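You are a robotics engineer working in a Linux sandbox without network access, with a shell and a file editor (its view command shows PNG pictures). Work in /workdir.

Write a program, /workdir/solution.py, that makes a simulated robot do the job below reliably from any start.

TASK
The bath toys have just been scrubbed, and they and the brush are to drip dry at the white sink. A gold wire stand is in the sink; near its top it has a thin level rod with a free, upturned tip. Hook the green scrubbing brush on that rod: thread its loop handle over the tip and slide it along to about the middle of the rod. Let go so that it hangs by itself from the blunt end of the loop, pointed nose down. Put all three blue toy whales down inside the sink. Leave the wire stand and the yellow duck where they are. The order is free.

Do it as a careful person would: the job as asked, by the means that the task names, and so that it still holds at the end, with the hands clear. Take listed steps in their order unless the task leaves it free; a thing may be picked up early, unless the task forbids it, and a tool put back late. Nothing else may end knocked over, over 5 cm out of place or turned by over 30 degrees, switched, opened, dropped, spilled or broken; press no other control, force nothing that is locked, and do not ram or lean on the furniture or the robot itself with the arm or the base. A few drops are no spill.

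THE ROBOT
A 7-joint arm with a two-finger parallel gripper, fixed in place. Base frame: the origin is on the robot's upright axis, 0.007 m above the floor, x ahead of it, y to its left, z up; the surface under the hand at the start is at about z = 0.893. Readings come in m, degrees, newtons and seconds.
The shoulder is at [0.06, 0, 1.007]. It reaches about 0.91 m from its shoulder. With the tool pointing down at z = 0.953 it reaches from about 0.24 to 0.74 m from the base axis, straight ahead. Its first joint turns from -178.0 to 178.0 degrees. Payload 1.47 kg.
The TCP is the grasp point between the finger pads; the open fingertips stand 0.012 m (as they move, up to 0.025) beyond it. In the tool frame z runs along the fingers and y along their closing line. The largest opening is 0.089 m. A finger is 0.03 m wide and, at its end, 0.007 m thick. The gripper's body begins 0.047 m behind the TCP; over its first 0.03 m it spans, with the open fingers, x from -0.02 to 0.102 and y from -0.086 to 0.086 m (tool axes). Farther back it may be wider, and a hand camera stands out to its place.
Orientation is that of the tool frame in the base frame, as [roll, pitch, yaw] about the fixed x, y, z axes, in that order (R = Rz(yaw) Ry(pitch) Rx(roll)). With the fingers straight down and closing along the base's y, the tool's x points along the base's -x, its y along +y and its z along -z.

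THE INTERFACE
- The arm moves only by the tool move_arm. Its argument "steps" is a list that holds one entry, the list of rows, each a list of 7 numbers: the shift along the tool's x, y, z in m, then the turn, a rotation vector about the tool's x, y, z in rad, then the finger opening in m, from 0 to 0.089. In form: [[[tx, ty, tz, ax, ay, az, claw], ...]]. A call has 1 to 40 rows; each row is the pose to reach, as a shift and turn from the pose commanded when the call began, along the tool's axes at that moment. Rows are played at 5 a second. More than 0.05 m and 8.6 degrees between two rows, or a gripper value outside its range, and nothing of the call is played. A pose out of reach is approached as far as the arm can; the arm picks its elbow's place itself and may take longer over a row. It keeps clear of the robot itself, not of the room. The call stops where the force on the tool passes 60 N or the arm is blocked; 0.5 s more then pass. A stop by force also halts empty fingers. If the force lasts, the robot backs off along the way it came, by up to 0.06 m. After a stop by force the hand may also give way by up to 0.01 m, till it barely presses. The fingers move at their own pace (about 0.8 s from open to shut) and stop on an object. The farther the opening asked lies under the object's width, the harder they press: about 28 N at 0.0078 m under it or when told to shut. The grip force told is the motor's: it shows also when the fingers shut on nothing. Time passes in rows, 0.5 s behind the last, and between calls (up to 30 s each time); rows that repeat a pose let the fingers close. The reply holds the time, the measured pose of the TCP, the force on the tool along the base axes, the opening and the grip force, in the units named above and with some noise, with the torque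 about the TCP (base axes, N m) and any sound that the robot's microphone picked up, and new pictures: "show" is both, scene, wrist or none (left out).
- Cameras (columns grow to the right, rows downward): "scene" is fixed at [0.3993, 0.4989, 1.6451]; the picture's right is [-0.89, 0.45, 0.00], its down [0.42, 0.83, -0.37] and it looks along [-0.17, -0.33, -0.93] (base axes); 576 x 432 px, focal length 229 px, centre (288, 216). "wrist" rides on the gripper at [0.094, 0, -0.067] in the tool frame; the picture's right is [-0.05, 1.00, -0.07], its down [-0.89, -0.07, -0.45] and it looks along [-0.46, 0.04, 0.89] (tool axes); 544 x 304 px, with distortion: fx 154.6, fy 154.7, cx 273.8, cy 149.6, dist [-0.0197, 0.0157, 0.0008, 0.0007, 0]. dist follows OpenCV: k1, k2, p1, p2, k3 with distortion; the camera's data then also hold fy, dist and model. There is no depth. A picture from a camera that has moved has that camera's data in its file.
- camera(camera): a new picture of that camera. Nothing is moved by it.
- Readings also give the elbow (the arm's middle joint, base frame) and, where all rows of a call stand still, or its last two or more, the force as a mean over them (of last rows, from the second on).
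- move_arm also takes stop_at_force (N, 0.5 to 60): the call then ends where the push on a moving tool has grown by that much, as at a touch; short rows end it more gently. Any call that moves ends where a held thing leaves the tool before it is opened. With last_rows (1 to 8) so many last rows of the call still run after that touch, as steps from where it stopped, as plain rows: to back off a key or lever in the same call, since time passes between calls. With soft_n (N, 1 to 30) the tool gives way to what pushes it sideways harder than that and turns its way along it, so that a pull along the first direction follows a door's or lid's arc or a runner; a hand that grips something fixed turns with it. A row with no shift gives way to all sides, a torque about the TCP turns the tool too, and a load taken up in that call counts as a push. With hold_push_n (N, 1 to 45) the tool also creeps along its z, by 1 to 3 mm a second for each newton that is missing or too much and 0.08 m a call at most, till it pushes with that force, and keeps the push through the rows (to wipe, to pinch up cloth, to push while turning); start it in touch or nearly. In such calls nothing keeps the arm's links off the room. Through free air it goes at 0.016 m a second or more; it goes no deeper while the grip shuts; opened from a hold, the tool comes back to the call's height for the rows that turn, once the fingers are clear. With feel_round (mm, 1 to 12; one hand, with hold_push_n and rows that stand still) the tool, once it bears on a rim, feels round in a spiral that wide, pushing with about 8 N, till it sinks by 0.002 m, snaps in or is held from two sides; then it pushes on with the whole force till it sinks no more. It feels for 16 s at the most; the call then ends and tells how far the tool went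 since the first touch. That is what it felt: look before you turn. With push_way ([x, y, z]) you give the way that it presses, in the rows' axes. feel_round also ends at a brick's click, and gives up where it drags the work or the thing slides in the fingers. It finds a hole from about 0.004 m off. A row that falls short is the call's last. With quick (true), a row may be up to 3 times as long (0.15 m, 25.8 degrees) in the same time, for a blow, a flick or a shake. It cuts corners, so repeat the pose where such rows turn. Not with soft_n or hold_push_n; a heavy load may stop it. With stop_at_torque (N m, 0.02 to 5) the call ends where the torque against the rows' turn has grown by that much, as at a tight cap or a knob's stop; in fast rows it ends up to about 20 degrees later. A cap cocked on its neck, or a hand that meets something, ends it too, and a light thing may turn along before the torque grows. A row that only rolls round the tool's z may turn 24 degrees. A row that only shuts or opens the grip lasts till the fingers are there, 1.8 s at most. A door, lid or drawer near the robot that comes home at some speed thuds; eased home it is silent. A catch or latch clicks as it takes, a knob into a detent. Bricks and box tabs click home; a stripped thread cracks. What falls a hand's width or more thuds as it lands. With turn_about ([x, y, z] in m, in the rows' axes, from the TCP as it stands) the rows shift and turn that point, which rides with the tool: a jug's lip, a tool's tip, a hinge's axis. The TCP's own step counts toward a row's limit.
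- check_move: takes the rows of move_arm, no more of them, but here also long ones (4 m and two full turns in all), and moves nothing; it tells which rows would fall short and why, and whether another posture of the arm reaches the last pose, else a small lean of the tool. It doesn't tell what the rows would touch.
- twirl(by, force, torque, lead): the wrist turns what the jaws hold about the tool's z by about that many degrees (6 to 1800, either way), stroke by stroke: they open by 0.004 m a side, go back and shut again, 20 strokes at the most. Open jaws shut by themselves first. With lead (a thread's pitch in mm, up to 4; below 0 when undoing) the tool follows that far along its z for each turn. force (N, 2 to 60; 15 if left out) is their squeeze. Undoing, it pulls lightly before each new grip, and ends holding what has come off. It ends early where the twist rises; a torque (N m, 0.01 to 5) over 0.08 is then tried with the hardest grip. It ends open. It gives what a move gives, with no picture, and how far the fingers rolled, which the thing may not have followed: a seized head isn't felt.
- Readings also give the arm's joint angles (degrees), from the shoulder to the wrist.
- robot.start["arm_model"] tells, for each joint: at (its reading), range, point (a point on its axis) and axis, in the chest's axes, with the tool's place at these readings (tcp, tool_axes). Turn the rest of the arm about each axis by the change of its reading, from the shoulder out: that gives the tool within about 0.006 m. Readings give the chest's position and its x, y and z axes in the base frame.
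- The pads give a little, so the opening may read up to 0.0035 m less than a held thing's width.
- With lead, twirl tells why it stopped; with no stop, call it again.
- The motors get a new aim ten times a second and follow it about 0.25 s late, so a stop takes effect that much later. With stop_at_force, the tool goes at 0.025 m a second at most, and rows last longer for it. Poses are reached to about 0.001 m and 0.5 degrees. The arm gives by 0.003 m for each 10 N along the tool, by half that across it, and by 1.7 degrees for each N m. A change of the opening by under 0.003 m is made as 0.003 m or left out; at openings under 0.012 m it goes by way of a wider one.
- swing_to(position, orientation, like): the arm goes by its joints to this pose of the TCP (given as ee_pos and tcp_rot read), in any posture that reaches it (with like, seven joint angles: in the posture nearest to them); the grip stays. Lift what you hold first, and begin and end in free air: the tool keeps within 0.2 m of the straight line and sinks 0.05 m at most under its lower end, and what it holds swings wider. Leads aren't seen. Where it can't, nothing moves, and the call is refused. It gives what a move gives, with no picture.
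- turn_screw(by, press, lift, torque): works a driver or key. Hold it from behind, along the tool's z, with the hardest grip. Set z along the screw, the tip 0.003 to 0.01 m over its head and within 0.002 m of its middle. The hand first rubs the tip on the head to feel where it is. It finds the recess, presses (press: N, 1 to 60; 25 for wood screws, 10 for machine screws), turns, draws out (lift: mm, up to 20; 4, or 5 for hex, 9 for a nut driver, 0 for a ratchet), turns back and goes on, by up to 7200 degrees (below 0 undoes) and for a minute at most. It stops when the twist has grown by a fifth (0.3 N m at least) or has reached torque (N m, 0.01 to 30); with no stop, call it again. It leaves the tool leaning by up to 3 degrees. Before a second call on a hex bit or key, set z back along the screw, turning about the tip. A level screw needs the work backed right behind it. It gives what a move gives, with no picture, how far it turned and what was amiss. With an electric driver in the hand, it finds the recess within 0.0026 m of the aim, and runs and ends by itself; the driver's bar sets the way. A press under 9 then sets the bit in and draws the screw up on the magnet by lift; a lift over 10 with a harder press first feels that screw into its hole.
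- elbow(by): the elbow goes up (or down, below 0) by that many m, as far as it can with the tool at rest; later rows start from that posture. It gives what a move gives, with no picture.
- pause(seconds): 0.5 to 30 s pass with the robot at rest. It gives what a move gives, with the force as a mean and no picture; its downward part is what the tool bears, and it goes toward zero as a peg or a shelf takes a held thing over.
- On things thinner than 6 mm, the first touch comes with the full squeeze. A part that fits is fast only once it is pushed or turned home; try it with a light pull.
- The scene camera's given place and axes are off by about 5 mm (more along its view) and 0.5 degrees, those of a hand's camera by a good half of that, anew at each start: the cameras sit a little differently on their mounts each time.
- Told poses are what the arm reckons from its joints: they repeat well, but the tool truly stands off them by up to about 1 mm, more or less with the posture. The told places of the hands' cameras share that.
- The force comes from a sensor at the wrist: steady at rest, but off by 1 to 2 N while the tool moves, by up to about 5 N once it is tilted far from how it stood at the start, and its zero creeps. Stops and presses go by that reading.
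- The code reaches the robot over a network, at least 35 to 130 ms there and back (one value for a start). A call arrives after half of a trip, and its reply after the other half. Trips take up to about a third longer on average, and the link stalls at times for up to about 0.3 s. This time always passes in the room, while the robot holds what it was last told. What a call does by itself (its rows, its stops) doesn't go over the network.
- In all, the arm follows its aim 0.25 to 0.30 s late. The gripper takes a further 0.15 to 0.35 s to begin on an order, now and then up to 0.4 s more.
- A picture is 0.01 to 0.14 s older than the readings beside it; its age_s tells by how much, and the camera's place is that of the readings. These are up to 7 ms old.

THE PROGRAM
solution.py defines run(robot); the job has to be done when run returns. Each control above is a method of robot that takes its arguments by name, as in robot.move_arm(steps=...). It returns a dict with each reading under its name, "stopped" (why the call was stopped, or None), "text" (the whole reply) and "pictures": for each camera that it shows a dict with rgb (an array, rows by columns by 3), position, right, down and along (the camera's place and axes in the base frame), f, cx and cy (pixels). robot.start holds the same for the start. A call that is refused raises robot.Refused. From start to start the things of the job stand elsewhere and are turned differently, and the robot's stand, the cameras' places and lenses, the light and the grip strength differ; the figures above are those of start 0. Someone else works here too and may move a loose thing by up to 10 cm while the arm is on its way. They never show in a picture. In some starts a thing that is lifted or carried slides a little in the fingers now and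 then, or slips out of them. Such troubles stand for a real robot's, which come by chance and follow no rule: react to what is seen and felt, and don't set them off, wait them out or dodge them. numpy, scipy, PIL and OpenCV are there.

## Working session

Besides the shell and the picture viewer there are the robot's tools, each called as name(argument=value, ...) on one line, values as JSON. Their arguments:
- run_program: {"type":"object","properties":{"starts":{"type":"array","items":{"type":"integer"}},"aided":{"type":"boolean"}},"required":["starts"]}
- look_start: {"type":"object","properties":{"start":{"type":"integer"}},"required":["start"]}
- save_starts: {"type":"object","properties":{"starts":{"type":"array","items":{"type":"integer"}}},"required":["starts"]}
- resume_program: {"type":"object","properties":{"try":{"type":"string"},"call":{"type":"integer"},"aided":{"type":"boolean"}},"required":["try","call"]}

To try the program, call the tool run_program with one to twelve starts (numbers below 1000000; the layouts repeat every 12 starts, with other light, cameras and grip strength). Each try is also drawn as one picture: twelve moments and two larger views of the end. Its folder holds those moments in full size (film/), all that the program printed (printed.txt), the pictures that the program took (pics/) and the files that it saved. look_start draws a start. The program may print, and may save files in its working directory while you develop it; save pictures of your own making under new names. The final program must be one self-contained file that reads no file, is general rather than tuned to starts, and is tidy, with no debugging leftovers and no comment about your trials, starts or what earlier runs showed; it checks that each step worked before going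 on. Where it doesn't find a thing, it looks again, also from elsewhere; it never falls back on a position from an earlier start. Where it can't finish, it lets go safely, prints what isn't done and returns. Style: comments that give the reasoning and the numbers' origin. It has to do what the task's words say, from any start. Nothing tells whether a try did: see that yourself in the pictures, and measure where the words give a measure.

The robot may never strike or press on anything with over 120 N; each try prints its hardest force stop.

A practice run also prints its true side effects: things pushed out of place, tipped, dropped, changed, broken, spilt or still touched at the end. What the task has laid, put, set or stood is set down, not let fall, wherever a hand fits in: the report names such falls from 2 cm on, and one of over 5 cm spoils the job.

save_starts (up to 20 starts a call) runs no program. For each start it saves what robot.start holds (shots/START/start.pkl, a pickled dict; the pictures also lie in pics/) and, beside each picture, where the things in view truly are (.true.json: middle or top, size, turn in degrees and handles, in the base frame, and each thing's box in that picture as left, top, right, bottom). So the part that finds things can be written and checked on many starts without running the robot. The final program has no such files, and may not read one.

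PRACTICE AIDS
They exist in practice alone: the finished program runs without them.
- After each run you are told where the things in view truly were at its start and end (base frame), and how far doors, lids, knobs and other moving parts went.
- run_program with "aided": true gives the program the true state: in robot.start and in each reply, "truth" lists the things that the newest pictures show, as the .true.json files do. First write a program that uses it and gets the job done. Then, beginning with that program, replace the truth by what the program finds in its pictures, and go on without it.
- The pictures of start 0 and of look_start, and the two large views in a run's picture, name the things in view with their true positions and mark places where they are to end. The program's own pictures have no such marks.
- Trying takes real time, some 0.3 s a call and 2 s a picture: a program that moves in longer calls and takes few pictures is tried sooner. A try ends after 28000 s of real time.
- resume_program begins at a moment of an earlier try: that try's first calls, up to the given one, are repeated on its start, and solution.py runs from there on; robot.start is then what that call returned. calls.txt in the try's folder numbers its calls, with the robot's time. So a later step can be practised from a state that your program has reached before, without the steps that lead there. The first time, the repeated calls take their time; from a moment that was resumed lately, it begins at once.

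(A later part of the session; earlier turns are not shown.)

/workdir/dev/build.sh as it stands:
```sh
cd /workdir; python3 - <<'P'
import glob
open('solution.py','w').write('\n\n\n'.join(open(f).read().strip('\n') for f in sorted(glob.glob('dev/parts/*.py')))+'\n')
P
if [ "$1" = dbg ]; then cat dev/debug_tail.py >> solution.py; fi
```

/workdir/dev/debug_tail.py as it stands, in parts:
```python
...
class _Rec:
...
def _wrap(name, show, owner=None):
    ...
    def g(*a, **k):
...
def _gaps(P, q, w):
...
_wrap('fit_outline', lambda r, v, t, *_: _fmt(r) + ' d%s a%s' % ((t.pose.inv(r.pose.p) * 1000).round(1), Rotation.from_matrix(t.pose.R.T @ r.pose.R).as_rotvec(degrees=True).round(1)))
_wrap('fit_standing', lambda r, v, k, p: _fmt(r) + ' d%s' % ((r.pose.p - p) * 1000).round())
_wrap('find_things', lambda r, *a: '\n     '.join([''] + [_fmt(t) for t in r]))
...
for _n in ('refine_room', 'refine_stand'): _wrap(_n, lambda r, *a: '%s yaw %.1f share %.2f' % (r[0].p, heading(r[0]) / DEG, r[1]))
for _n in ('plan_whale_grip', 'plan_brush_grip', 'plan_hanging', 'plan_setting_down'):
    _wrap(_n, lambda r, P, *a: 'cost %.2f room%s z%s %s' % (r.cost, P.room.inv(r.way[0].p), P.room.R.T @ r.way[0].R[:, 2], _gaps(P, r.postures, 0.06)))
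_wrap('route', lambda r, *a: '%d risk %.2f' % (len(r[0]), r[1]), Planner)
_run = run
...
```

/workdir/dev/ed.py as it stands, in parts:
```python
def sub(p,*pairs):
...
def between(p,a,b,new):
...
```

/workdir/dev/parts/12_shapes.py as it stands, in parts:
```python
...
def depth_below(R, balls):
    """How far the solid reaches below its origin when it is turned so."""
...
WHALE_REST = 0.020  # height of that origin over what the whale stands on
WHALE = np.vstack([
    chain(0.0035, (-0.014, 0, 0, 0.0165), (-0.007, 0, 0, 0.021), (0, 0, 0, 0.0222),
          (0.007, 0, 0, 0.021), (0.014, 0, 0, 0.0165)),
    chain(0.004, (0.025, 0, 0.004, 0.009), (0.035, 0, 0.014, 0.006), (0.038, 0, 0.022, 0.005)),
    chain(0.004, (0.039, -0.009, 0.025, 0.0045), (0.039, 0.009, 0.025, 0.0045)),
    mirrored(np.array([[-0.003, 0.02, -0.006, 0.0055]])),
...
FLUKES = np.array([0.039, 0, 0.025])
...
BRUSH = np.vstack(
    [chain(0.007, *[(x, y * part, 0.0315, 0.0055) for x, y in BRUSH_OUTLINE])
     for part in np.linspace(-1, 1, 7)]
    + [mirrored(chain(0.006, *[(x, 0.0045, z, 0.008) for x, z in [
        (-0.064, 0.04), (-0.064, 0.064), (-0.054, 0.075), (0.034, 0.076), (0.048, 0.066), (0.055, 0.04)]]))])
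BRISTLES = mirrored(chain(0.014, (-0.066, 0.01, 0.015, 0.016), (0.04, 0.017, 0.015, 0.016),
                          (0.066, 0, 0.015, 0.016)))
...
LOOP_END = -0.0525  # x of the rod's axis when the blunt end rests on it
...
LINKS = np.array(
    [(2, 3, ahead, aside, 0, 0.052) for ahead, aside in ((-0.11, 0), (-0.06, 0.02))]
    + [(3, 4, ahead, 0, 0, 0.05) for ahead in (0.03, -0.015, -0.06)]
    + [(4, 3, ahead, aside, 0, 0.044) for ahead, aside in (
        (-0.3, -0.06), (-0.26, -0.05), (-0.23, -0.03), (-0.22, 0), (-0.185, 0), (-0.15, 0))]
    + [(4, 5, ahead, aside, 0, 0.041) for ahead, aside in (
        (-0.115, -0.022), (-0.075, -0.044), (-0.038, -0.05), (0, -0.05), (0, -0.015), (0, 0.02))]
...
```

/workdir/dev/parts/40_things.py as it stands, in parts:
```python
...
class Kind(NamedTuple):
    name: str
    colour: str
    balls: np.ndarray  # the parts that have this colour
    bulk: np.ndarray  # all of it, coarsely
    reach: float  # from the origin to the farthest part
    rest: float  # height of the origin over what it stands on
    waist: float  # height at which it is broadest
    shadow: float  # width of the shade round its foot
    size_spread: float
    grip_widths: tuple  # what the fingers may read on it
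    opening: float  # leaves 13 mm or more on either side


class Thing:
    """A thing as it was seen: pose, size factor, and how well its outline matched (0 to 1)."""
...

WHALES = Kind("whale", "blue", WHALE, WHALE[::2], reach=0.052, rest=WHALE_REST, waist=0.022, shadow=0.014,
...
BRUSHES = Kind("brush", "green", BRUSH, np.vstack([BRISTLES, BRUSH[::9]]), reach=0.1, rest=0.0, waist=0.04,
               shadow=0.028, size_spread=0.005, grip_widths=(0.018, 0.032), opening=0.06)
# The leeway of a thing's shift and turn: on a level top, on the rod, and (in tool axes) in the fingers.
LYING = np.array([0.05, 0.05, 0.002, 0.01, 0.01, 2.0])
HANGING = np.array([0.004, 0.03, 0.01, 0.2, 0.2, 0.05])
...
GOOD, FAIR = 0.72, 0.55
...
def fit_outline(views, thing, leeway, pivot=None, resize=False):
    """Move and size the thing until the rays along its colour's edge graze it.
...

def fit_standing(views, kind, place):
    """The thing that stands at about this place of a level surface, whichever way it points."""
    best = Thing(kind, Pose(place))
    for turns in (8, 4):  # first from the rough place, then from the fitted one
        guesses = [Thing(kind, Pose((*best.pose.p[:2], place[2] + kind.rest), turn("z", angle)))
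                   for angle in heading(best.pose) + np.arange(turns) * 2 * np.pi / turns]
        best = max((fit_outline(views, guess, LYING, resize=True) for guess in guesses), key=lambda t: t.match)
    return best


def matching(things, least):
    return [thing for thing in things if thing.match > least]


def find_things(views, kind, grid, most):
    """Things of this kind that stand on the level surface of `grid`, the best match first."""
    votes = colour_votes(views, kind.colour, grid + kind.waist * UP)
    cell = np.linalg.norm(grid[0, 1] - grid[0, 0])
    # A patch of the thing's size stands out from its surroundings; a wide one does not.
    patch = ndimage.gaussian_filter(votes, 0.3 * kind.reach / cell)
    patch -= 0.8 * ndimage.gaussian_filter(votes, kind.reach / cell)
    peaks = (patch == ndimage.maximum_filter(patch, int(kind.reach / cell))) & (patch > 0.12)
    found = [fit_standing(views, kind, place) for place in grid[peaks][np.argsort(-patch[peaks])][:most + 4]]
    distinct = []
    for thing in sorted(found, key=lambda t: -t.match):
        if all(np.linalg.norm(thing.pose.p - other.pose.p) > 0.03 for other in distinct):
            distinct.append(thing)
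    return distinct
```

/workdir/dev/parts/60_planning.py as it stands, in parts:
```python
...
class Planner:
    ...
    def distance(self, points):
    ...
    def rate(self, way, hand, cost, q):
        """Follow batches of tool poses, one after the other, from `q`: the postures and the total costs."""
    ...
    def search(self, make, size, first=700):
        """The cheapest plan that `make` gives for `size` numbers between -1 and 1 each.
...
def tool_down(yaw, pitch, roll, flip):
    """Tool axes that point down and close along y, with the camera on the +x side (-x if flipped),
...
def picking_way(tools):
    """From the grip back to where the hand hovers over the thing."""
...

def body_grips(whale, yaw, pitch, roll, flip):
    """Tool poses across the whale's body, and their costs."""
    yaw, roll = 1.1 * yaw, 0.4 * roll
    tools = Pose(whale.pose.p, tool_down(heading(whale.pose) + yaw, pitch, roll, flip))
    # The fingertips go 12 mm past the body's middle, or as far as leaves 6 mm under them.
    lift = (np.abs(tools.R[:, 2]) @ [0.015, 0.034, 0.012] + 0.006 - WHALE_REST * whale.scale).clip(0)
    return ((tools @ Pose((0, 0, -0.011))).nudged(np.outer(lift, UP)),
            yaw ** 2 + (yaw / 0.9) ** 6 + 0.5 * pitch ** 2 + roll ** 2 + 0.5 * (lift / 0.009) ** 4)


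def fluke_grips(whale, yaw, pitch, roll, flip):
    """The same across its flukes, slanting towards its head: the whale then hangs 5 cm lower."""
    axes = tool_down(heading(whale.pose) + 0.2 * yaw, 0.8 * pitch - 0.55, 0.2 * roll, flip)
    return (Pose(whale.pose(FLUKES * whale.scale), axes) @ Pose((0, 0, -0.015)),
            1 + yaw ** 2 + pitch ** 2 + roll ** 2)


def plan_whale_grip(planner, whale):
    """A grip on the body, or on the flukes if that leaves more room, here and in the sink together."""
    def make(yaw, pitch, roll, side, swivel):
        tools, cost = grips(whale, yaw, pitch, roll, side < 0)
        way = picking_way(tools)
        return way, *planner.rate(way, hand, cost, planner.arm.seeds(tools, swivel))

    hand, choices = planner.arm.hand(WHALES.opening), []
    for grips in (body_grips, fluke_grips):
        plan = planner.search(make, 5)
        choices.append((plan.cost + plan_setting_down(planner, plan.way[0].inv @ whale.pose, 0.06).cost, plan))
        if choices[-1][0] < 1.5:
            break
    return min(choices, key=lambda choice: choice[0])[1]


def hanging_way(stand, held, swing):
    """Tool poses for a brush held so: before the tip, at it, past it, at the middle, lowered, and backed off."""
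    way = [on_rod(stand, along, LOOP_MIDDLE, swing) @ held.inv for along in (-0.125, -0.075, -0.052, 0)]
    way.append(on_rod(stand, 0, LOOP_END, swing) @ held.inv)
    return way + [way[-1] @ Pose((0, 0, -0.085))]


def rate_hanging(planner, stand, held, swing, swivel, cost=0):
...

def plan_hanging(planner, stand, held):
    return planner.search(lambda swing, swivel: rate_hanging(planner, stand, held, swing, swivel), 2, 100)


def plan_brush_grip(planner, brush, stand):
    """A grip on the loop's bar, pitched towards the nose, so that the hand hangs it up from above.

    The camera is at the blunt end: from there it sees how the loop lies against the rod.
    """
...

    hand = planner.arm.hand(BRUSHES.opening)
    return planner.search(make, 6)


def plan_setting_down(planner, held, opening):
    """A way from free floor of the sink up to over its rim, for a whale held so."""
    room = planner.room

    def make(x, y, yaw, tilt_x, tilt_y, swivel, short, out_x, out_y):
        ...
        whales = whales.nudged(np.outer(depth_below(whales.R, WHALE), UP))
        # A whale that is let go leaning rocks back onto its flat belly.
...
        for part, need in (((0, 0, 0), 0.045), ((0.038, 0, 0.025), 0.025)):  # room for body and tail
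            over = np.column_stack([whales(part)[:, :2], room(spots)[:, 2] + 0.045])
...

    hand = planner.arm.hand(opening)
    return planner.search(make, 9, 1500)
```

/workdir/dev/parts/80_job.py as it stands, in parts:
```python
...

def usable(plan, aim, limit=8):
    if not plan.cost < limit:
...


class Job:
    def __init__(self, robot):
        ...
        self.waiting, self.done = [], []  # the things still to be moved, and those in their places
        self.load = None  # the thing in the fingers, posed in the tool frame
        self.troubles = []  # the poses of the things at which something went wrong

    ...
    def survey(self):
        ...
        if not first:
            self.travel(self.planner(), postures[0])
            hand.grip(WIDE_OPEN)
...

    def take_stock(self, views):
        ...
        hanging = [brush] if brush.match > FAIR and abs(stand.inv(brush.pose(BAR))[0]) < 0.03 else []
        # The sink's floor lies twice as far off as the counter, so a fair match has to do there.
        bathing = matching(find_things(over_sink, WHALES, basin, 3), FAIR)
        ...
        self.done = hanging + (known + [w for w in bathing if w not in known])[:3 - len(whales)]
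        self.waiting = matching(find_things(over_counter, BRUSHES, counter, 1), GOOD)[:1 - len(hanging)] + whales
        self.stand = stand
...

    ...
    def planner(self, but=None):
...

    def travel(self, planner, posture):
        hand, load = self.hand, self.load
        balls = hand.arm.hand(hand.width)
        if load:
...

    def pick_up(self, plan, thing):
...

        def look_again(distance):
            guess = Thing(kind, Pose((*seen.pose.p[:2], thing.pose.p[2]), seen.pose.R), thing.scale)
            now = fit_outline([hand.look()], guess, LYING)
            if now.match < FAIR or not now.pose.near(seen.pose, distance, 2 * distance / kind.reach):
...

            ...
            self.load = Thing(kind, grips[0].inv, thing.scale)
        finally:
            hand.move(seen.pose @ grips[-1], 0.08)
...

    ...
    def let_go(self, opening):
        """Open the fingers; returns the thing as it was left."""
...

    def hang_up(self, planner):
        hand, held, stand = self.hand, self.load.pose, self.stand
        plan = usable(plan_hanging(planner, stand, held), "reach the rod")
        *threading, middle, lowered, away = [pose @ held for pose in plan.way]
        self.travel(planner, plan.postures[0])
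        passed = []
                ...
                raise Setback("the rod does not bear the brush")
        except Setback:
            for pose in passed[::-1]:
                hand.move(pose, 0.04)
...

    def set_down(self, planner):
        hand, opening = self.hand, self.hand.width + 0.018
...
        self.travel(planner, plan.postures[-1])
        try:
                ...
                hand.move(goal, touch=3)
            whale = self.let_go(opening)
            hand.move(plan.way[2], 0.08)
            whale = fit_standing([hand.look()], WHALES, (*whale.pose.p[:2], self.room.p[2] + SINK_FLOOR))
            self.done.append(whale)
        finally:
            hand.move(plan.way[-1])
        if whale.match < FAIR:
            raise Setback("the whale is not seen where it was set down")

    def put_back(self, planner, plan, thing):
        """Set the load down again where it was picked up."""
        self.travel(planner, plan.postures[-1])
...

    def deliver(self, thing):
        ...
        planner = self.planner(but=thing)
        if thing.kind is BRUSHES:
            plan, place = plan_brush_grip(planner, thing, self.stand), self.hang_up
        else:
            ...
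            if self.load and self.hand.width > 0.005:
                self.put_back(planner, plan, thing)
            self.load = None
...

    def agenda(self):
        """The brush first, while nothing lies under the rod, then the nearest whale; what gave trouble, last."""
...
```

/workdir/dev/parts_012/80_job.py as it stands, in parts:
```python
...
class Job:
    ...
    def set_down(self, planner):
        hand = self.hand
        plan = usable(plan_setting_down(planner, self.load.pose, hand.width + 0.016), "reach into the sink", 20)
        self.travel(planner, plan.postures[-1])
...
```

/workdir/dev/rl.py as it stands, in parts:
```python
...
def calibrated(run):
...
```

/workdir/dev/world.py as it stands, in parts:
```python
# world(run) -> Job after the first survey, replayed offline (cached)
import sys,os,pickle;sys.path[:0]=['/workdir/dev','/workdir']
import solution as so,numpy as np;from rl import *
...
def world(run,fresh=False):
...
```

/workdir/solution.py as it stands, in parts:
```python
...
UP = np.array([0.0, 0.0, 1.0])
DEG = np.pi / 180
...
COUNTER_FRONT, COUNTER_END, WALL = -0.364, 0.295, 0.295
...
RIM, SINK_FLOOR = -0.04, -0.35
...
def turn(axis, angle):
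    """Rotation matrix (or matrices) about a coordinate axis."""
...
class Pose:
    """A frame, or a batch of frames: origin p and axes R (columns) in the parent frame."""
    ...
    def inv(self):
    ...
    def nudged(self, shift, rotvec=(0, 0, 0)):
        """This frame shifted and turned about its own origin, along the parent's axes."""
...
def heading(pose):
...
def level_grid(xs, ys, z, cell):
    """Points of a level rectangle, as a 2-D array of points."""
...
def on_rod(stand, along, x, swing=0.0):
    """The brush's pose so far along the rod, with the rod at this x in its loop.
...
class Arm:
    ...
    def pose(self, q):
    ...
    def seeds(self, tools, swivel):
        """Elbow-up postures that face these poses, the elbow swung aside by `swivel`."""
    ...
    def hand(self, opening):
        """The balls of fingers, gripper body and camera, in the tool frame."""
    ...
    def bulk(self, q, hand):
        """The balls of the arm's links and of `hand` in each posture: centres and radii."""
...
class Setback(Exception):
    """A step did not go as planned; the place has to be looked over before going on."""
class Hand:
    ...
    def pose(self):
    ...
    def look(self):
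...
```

```bash
cd /workdir && cat > /tmp/e.py <<'E'
import sys;sys.path[:0]=['/workdir/dev']
from ed import *
sub('12_shapes.py','(4, 5, ahead, aside, 0, 0.041)','(4, 5, ahead, aside, 0, 0.037 if aside < -0.04 else 0.041)')
between('60_planning.py','def body_grips','def fluke_grips','''def body_grips(whale, yaw, pitch, roll, flip):
    """Tool poses across the whale's body, and their costs."""
    yaw, roll = 0.8 * yaw, 0.4 * roll
    tools = Pose(whale.pose.p, tool_down(heading(whale.pose) + yaw, pitch, roll, flip))
    # The fingertips go 12 mm past the body's middle, or as far as leaves 6 mm under them.
    lift = (np.abs(tools.R[:, 2]) @ [0.015, 0.034, 0.012] + 0.006 - WHALE_REST * whale.scale).clip(0)
    # A pad (15 mm to either side) must not meet a fluke: squeezed askew, the whale creeps and pops out.
    flukes = [tools.inv(whale.pose((FLUKES + (0, y, 0)) * whale.scale)) for y in (-0.012, 0.012)]
    snag = (0.026 - np.abs(flukes)[..., 0].min(axis=0)).clip(0)
    return ((tools @ Pose((0, 0, -0.011))).nudged(np.outer(lift, UP)),
            2 * yaw ** 2 + 0.5 * pitch ** 2 + roll ** 2 + 0.5 * (lift / 0.009) ** 4 + (snag * yaw / 0.001) ** 2)


''')
sub('60_planning.py','''        cost = 2 * (1 - whales.R[:, 2, 2]) + 100 * short + 150 * (short - 0.014).clip(0)
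''','''        cost = 2 * (1 - whales.R[:, 2, 2]) + 2 * whales.R[:, 2, 1] ** 2 + 100 * short + 150 * (short - 0.014).clip(0)
''','# A whale that is let go leaning rocks back onto its flat belly.','# A whale that is let go on its nose rocks back onto its belly; leaning sideways it may roll over.',
'''    return planner.search(make, 9, 1500)''','''    plan = planner.search(make, 9, 1500)
    return min([plan] + [planner.search(make, 9, 3000) for _ in range(2) if plan.cost > 2], key=lambda p: p.cost)''')
between('40_things.py','def fit_standing','def matching','''def fit_resting(views, thing, resize=False):
    leeway = STANDING if thing.pose.R[2, 2] > 0.95 else TOPPLED
    return fit_outline(views, thing, leeway, Pose(thing.pose.p), resize)


def find_at(views, kind, place):
    """The thing at about this place of a level surface, whichever way it points and on whichever side it lies."""
    fits = []
    for roll, rest in kind.rests:
        best = Thing(kind, Pose(place) @ Pose(-kind.middle))
        for turns in (8, 4):  # first from the rough place, then from the fitted one
            axes = turn("z", heading(best.pose) + np.arange(turns) * 2 * np.pi / turns) @ turn("x", roll * DEG)
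            guesses = [Pose((*best.pose(kind.middle)[:2], place[2] + rest), R) @ Pose(-kind.middle) for R in axes]
            best = max((fit_resting(views, Thing(kind, guess), True) for guess in guesses), key=lambda t: t.match)
        fits.append(best)
    return max(fits, key=lambda t: t.match + 0.03 * (t is fits[0]))  # a freer fit matches a little better anyway


''')
sub('40_things.py','fit_standing(views, kind, place) for','find_at(views, kind, place) for',
'''    rest: float  # height of the origin over what it stands on
    waist: float  # height at which it is broadest
''','''    middle: np.ndarray
    rests: list  # the ways it can lie, upright first: its roll in degrees and the height of its middle
''','grid + kind.waist * UP','grid + kind.rests[0][1] * UP',
'''WHALES = Kind("whale", "blue", WHALE, WHALE[::2], reach=0.052, rest=WHALE_REST, waist=0.022, shadow=0.014,
              size_spread=0.08, grip_widths=(0.01, 0.068), opening=0.076)
BRUSHES = Kind("brush", "green", BRUSH, np.vstack([BRISTLES, BRUSH[::9]]), reach=0.1, rest=0.0, waist=0.04,
               shadow=0.028''','''WHALES = Kind("whale", "blue", WHALE, WHALE[::2], reach=0.052,
              middle=np.zeros(3), rests=[(0, WHALE_REST)] + [(roll, 0.022) for roll in (-115, -57, 57, 115)],
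              shadow=0.014, size_spread=0.08, grip_widths=(0.015, 0.056), opening=0.076)
BRUSHES = Kind("brush", "green", BRUSH, np.vstack([BRISTLES, BRUSH[::9]]), reach=0.1,
               middle=0.04 * UP, rests=[(0, 0.04)],
               shadow=0.028''',
'LYING = np.array([0.05, 0.05, 0.002, 0.01, 0.01, 2.0])','STANDING = np.array([0.05, 0.05, 0.002, 0.01, 0.01, 2.0])\nTOPPLED = np.array([0.05, 0.05, 0.003, 0.2, 0.2, 2.0])')
sub('80_job.py','fit_outline([hand.look()], guess, LYING)','fit_resting([hand.look()], guess)','fit_standing(','find_at(')
between('80_job.py',"        # The sink's floor lies twice","        self.waiting = matching","""        # From up here whales that touch in the sink merge into one; those set down were seen from near by.
        known = [t for t in self.done if t.kind is WHALES]
        bathing = max(matching(find_things(over_sink, WHALES, basin, 3), FAIR), known, key=len)
        whales = matching(find_things(over_counter, WHALES, counter, 3), GOOD)[:3 - self.bathed]
        self.done = hanging + bathing[:3 - len(whales)]
""")
sub('80_job.py','''            self.done.append(whale)
        finally:''','''        finally:''','''            raise Setback("the whale is not seen where it was set down")
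''','''            raise Setback("the whale is not seen where it was set down")
        self.done.append(whale)
        self.bathed += 1
''','''        self.load = None  # the''','''        self.bathed = 0  # the whales that were set down and then seen in the sink
        self.load = None  # the''')
s=open('dev/debug_tail.py').read().replace("'fit_standing'","'find_at'");open('dev/debug_tail.py','w').write(s)
E
python3 /tmp/e.py && sh dev/build.sh && cat > dev/t_seq.py <<'E'
# plan the three whales in turn, offline
import sys,time;sys.path[:0]=['/workdir','/workdir/dev']
from solution import *
from world import world
np.set_printoptions(precision=3,suppress=True,linewidth=200)
def gaps(P,q,w):
    c,r=P.arm.bulk(q,P.arm.hand(w));g=(P.distance(c)-r).min(0)*1000;n=len(LINKS)
    return 'arm %d(#%d) hand %d fing %d'%(g[:n].min(),g[:n].argmin(),g[n:][r[n:]>.012].min(),g[n:][r[n:]<.012].min())
for run in sys.argv[1:]:
    j=world(run);j.random=np.random.default_rng();print(run)
    j.done=[Thing(BRUSHES,on_rod(j.stand,0,LOOP_END))];j.waiting=[t for t in j.waiting if t.kind is WHALES]
    for w in j.agenda():
        t=time.time();P=j.planner(but=w);g=plan_whale_grip(P,w);held=g.way[0].inv@w.pose;fl=np.linalg.norm(held.p)>.03;o=.043 if fl else .063
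        r=plan_setting_down(P,held,o);sp=j.room.inv@r.way[0]@held
        print('  %s %.2f %s | %.2f'%('fluke' if fl else 'body',g.cost,gaps(P,g.postures,.076),r.cost),sp.p,'short %d lean %d side %d'%(1000*(sp.p[2]-depth_below(sp.R,WHALE)-SINK_FLOOR),np.arccos(sp.R[2,2])/DEG,np.arcsin(sp.R[2,1])/DEG),gaps(P,r.postures,o),'%ds'%(time.time()-t))
        j.waiting.remove(w);j.done.append(Thing(WHALES,j.room@Pose((*sp.p[:2],SINK_FLOOR+.02),turn('z',heading(sp)))))
E
export OMP_NUM_THREADS=1; (python3 dev/t_seq.py 012_start22 012_start22 > /tmp/o1 2>&1 &  python3 dev/t_seq.py 013_start34 013_start34 > /tmp/o2 2>&1; wait); cat /tmp/o1 /tmp/o2
```

```text
012_start22
  fluke 1.04 arm 58(#16) hand 57 fing 34 | 1.29 [-0.194 -0.094 -0.325] short 0 lean 40 side -5 arm 11(#13) hand 11 fing 17 16s
  fluke 1.01 arm 162(#20) hand 35 fing 7 | 1.85 [-0.163 -0.149 -0.322] short 0 lean 54 side 10 arm 8(#13) hand 23 fing 16 29s
  fluke 4.95 arm 73(#18) hand 3 fing -1 | 3.19 [-0.168 -0.016 -0.314] short 13 lean 3 side 0 arm 5(#13) hand 11 fing 12 58s
012_start22
  fluke 1.04 arm 62(#16) hand 57 fing 35 | 1.41 [-0.182 -0.122 -0.324] short 0 lean 43 side 0 arm 10(#13) hand 9 fing 16 17s
  fluke 1.01 arm 161(#20) hand 27 fing 7 | 1.43 [-0.211 -0.059 -0.324] short 2 lean 24 side -5 arm 9(#13) hand 18 fing 13 31s
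  fluke 4.62 arm 74(#18) hand 4 fing -1 | 2.85 [-0.155 -0.03  -0.315] short 12 lean 6 side 3 arm 7(#13) hand 12 fing 12 48s
013_start34
  fluke 1.03 arm 63(#16) hand 59 fing 35 | 1.30 [-0.181 -0.074 -0.323] short 2 lean 33 side -5 arm 11(#13) hand 14 fing 19 17s
  fluke 1.01 arm 161(#20) hand 33 fing 11 | 1.37 [-0.203 -0.158 -0.322] short 0 lean 59 side 7 arm 14(#13) hand 12 fing 15 27s
  fluke 3.02 arm 74(#18) hand 5 fing 9 | 2.83 [-0.168 -0.006 -0.315] short 12 lean 3 side -2 arm 7(#13) hand 10 fing 19 56s
013_start34
  fluke 1.03 arm 63(#16) hand 73 fing 35 | 1.85 [-0.193 -0.072 -0.32 ] short 6 lean 24 side 7 arm 8(#13) hand 11 fing 34 16s
  fluke 1.02 arm 163(#20) hand 17 fing 11 | 1.50 [-0.204 -0.144 -0.327] short 0 lean 26 side 16 arm 7(#13) hand 11 fing 13 28s
  fluke 3.02 arm 73(#18) hand 5 fing 8 | 3.25 [-0.137 -0.109 -0.313] short 14 lean 20 side 19 arm 5(#13) hand 34 fing 7 57s
```

```bash
cd /workdir && cat > /tmp/e.py <<'E'
import sys;sys.path[:0]=['/workdir/dev']
from ed import *
between('60_planning.py','def plan_whale_grip','def hanging_way','')
between('60_planning.py','def plan_hanging','def plan_brush_grip','')
sub('60_planning.py','150 * (short - 0.014)','150 * (short - 0.012)',
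'''def plan_brush_grip(planner, brush, stand):
    """A grip on the loop's bar, pitched towards the nose, so that the hand hangs it up from above.

    The camera''','''def plan_brush(planner, brush, stand):
    """Plans for taking the brush and for hanging it up.

    The grip is on the loop's bar, pitched towards the nose, so that the hand hangs it up from above.
    The camera''','''    return planner.search(make, 6)
''','''    taking = planner.search(make, 6)
    held = taking.way[0].inv @ brush.pose
    return taking, planner.search(lambda swing, swivel: rate_hanging(planner, stand, held, swing, swivel), 2, 300)
''')
open('dev/parts/60_planning.py','a').write('''

def plan_whale(planner, whale):
    """Plans for taking the whale and for setting it down: by its body, or by its flukes if that leaves more room."""
    def make(yaw, pitch, roll, side, swivel):
        tools, cost = grips(whale, yaw, pitch, roll, side < 0)
        way = picking_way(tools)
        return way, *planner.rate(way, hand, cost, planner.arm.seeds(tools, swivel))

    hand, choices = planner.arm.hand(WHALES.opening), {}
    for grips, opening in ((body_grips, 0.066), (fluke_grips, 0.044)):
        taking = planner.search(make, 5)
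        leaving = plan_setting_down(planner, taking.way[0].inv @ whale.pose, opening)
        choices[taking.cost + leaving.cost] = taking, leaving
        if min(choices) < 1.5:
            break
    return choices[min(choices)]
''')
between('80_job.py','def usable','class Job','')
sub('80_job.py','def hang_up(self, planner):','def hang_up(self, plan):','''        plan = usable(plan_hanging(planner, stand, held), "reach the rod")
''','','def set_down(self, planner):','def set_down(self, plan):','''        hand, opening = self.hand, self.hand.width + 0.018
        plan = usable(plan_setting_down(planner, self.load.pose, opening), "reach into the sink", 20)
''','''        hand = self.hand
''','self.let_go(opening)','self.let_go(hand.width + 0.018)','def put_back(self, planner, plan, thing)','def put_back(self, plan, thing)',
'''    def travel(self, planner, posture):
        hand, load = self.hand, self.load
''','''    def travel(self, posture):
        hand, load, planner = self.hand, self.load, self.planner()
''','self.put_back(planner, plan, thing)','self.put_back(taking, thing)')
between('80_job.py','''        if thing.kind is BRUSHES:
            plan, place''','''        except Setback:
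            self.troubles''','''        is_brush = thing.kind is BRUSHES
        taking, leaving = plan_brush(planner, thing, self.stand) if is_brush else plan_whale(planner, thing)
        try:
            if not (taking.cost < 8 and leaving.cost < 15):
                raise Setback(f"there is no room to move the {thing.kind.name}")
            self.pick_up(taking, thing)
            (self.hang_up if is_brush else self.set_down)(leaving)
''')
p='dev/parts/80_job.py';s=open(p).read().replace('self.travel(planner, ','self.travel(').replace('self.travel(self.planner(), ','self.travel(');open(p,'w').write(s)
s=open('dev/debug_tail.py').read()
i=s.index("for _n in ('plan_whale_grip'");k=s.index("_wrap('route'")
s=s[:i]+'''for _n in ('plan_whale', 'plan_brush'):
    _wrap(_n, lambda rr, P, *a: ' || '.join('cost %.2f room%s z%s %s' % (r.cost, P.room.inv(r.way[0].p), (P.room.R.T @ r.way[0].R[:, 2]).round(2), _gaps(P, r.postures, 0.06)) for r in rr))
'''+s[k:]
open('dev/debug_tail.py','w').write(s)
s=open('dev/t_seq.py').read().replace('g=plan_whale_grip(P,w)','g,r=plan_whale(P,w)').replace('r=plan_setting_down(P,held,o);','');open('dev/t_seq.py','w').write(s)
E
python3 /tmp/e.py && sh dev/build.sh && cat > dev/t_find.py <<'E'
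import sys,time;sys.path[:0]=['/workdir','/workdir/dev']
from solution import *
from rl import *
np.set_printoptions(precision=3,suppress=True,linewidth=200)
for run in sys.argv[1:]:
    s,V,S,room=calibrated(run);oc=[v for v in S if room.inv(v.pose.p)[1]>.2];t=time.time()
    counter=room(level_grid((COUNTER_FRONT-0.02,WALL),(COUNTER_END,1.2),0,0.004))
    print(run,*[' '.join('%.2f/%d'%(w.match,np.arccos(w.pose.R[2,2])/DEG) for w in find_things(oc,k,counter,n))+' |' for k,n in ((WHALES,3),(BRUSHES,1))],'%.1fs'%(time.time()-t))
    for n,v in V.items():
        if v.tool.p[2]<.8 and run.startswith('013'):
            for t in v.truth:
                if 'whale' in t['name'] and t['centre'][2]<.7:
                    w=find_at([v],WHALES,(*t['centre'][:2],room.p[2]+SINK_FLOOR));print('   ',n,t['tilt'],t['yaw'],'%.2f'%w.match,Rotation.from_matrix(w.pose.R).as_euler('xyz',degrees=True).round(),w.pose.p-t['centre'])
E
export OMP_NUM_THREADS=1; (python3 dev/t_find.py 012_start1{2,3,4,5,6,7,8} > /tmp/o1 2>&1 &  python3 dev/t_find.py 012_start{19,20,21,23} 013_start{22,34} > /tmp/o2 2>&1; wait); cat /tmp/o1 /tmp/o2
```

```text
012_start12 0.87/0 0.86/0 0.85/0 0.62/0 0.60/0 0.59/115 0.56/0 | 0.94/0 0.52/0 | 3.8s
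012_start13 0.89/0 0.88/0 0.87/0 0.58/0 0.56/0 0.56/115 0.54/0 | 0.91/0 0.48/0 | 3.9s
012_start14 0.90/0 0.89/0 0.88/0 0.57/0 0.57/0 0.56/0 0.55/0 | 0.94/0 0.53/0 | 3.9s
012_start15 0.89/0 0.85/0 0.85/0 0.58/0 0.57/0 0.55/0 0.54/0 | 0.95/0 0.53/0 | 3.8s
012_start16 0.87/0 0.86/0 0.85/0 0.57/0 0.57/0 0.55/0 0.54/0 | 0.93/0 0.51/0 | 3.9s
012_start17 0.84/0 0.84/0 0.83/0 0.58/0 0.58/0 0.57/0 0.55/0 | 0.94/0 0.50/0 0.26/0 0.17/0 | 4.1s
012_start18 0.91/0 0.90/0 0.87/0 0.57/0 0.56/116 0.55/0 0.55/0 | 0.96/0 0.55/0 | 3.8s
012_start19 0.90/0 0.88/0 0.87/0 0.66/0 0.66/0 0.59/0 0.56/0 | 0.92/0 0.50/0 | 3.3s
012_start20 0.87/0 0.86/0 0.84/0 0.58/115 0.58/0 0.58/0 0.58/0 | 0.93/0 0.51/0 | 3.7s
012_start21 0.89/0 0.87/0 0.87/0 0.63/0 0.62/0 0.60/0 0.59/0 | 0.94/0 0.58/0 0.32/0 | 3.7s
012_start23 0.87/0 0.87/0 0.85/0 0.57/0 0.57/0 0.57/0 0.54/0 | 0.93/0 0.47/0 | 3.8s
013_start22 0.88/0 0.87/0 0.82/0 0.59/114 0.57/0 0.54/0 0.54/0 | 0.93/0 0.57/0 | 3.8s
    85 57 161.0 0.92 [ 53.  -2. -86.] [ 0.005  0.005 -0.003]
    109 57 162.0 0.77 [115.  -3. -86.] [ 0.005  0.006 -0.003]
    109 0 153.0 0.76 [117.   5.  63.] [ 0.001  0.    -0.004]
    135 57 162.0 0.86 [ -54.   -2. -152.] [ 0.048  0.024 -0.002]
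    135 0 153.0 0.86 [ -54.   -2. -152.] [ 0.004  0.003 -0.004]
    135 111 -92.0 0.86 [-115.    1.  171.] [0.005 0.004 0.   ]
013_start34 0.87/0 0.84/0 0.83/0 0.62/0 0.60/0 0.58/0 0.57/0 | 0.94/0 0.57/0 | 3.9s
    85 57 173.0 0.90 [ 53.  -3. -75.] [ 0.002  0.006 -0.   ]
    108 57 -173.0 0.73 [116.   3. -59.] [0.001 0.013 0.   ]
    108 0 110.0 0.78 [  -0.    0. -158.] [ 0.006  0.003 -0.004]
```

```bash
cd /workdir; sh dev/build.sh dbg && python3 dev/smoke.py 012_start12; grep plan_ /tmp/log.txt | cut -c1-220
```

```text
LIVE from 37
The brush hangs on the rod and the whales are in the sink.

 plan_brush [1.6s] cost 0.03 room[-0.242  0.429  0.088] z[ 0.09  0.34 -0.94] arm 204(#20) hand 102 fing 64 || cost 0.02 room[-0.239  0.192  0.169] z[-0.05 -0.82 -0.57] arm 193(#20) hand 53 fing 23
 plan_whale [2.5s] cost 0.05 room[-0.042  0.486  0.032] z[ 0.18  0.01 -0.98] arm 157(#20) hand 17 fing 7 || cost 0.05 room[-0.12  -0.143 -0.315] z[-0.09  0.02 -1.  ] arm 37(#12) hand 21 fing 11
 plan_whale [3.0s] cost 0.01 room[-0.201  0.894  0.032] z[ 0.09  0.05 -0.99] arm 158(#20) hand 39 fing 9 || cost 0.07 room[-0.119 -0.074 -0.316] z[-0.06  0.01 -1.  ] arm 27(#12) hand 30 fing 10
 plan_whale [3.6s] cost 0.01 room[-0.041  0.756  0.031] z[ 0.07  0.   -1.  ] arm 101(#18) hand 47 fing 8 || cost 0.05 room[-0.015 -0.124 -0.317] z[ 0.11 -0.03 -0.99] arm 32(#10) hand 30 fing 10
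```

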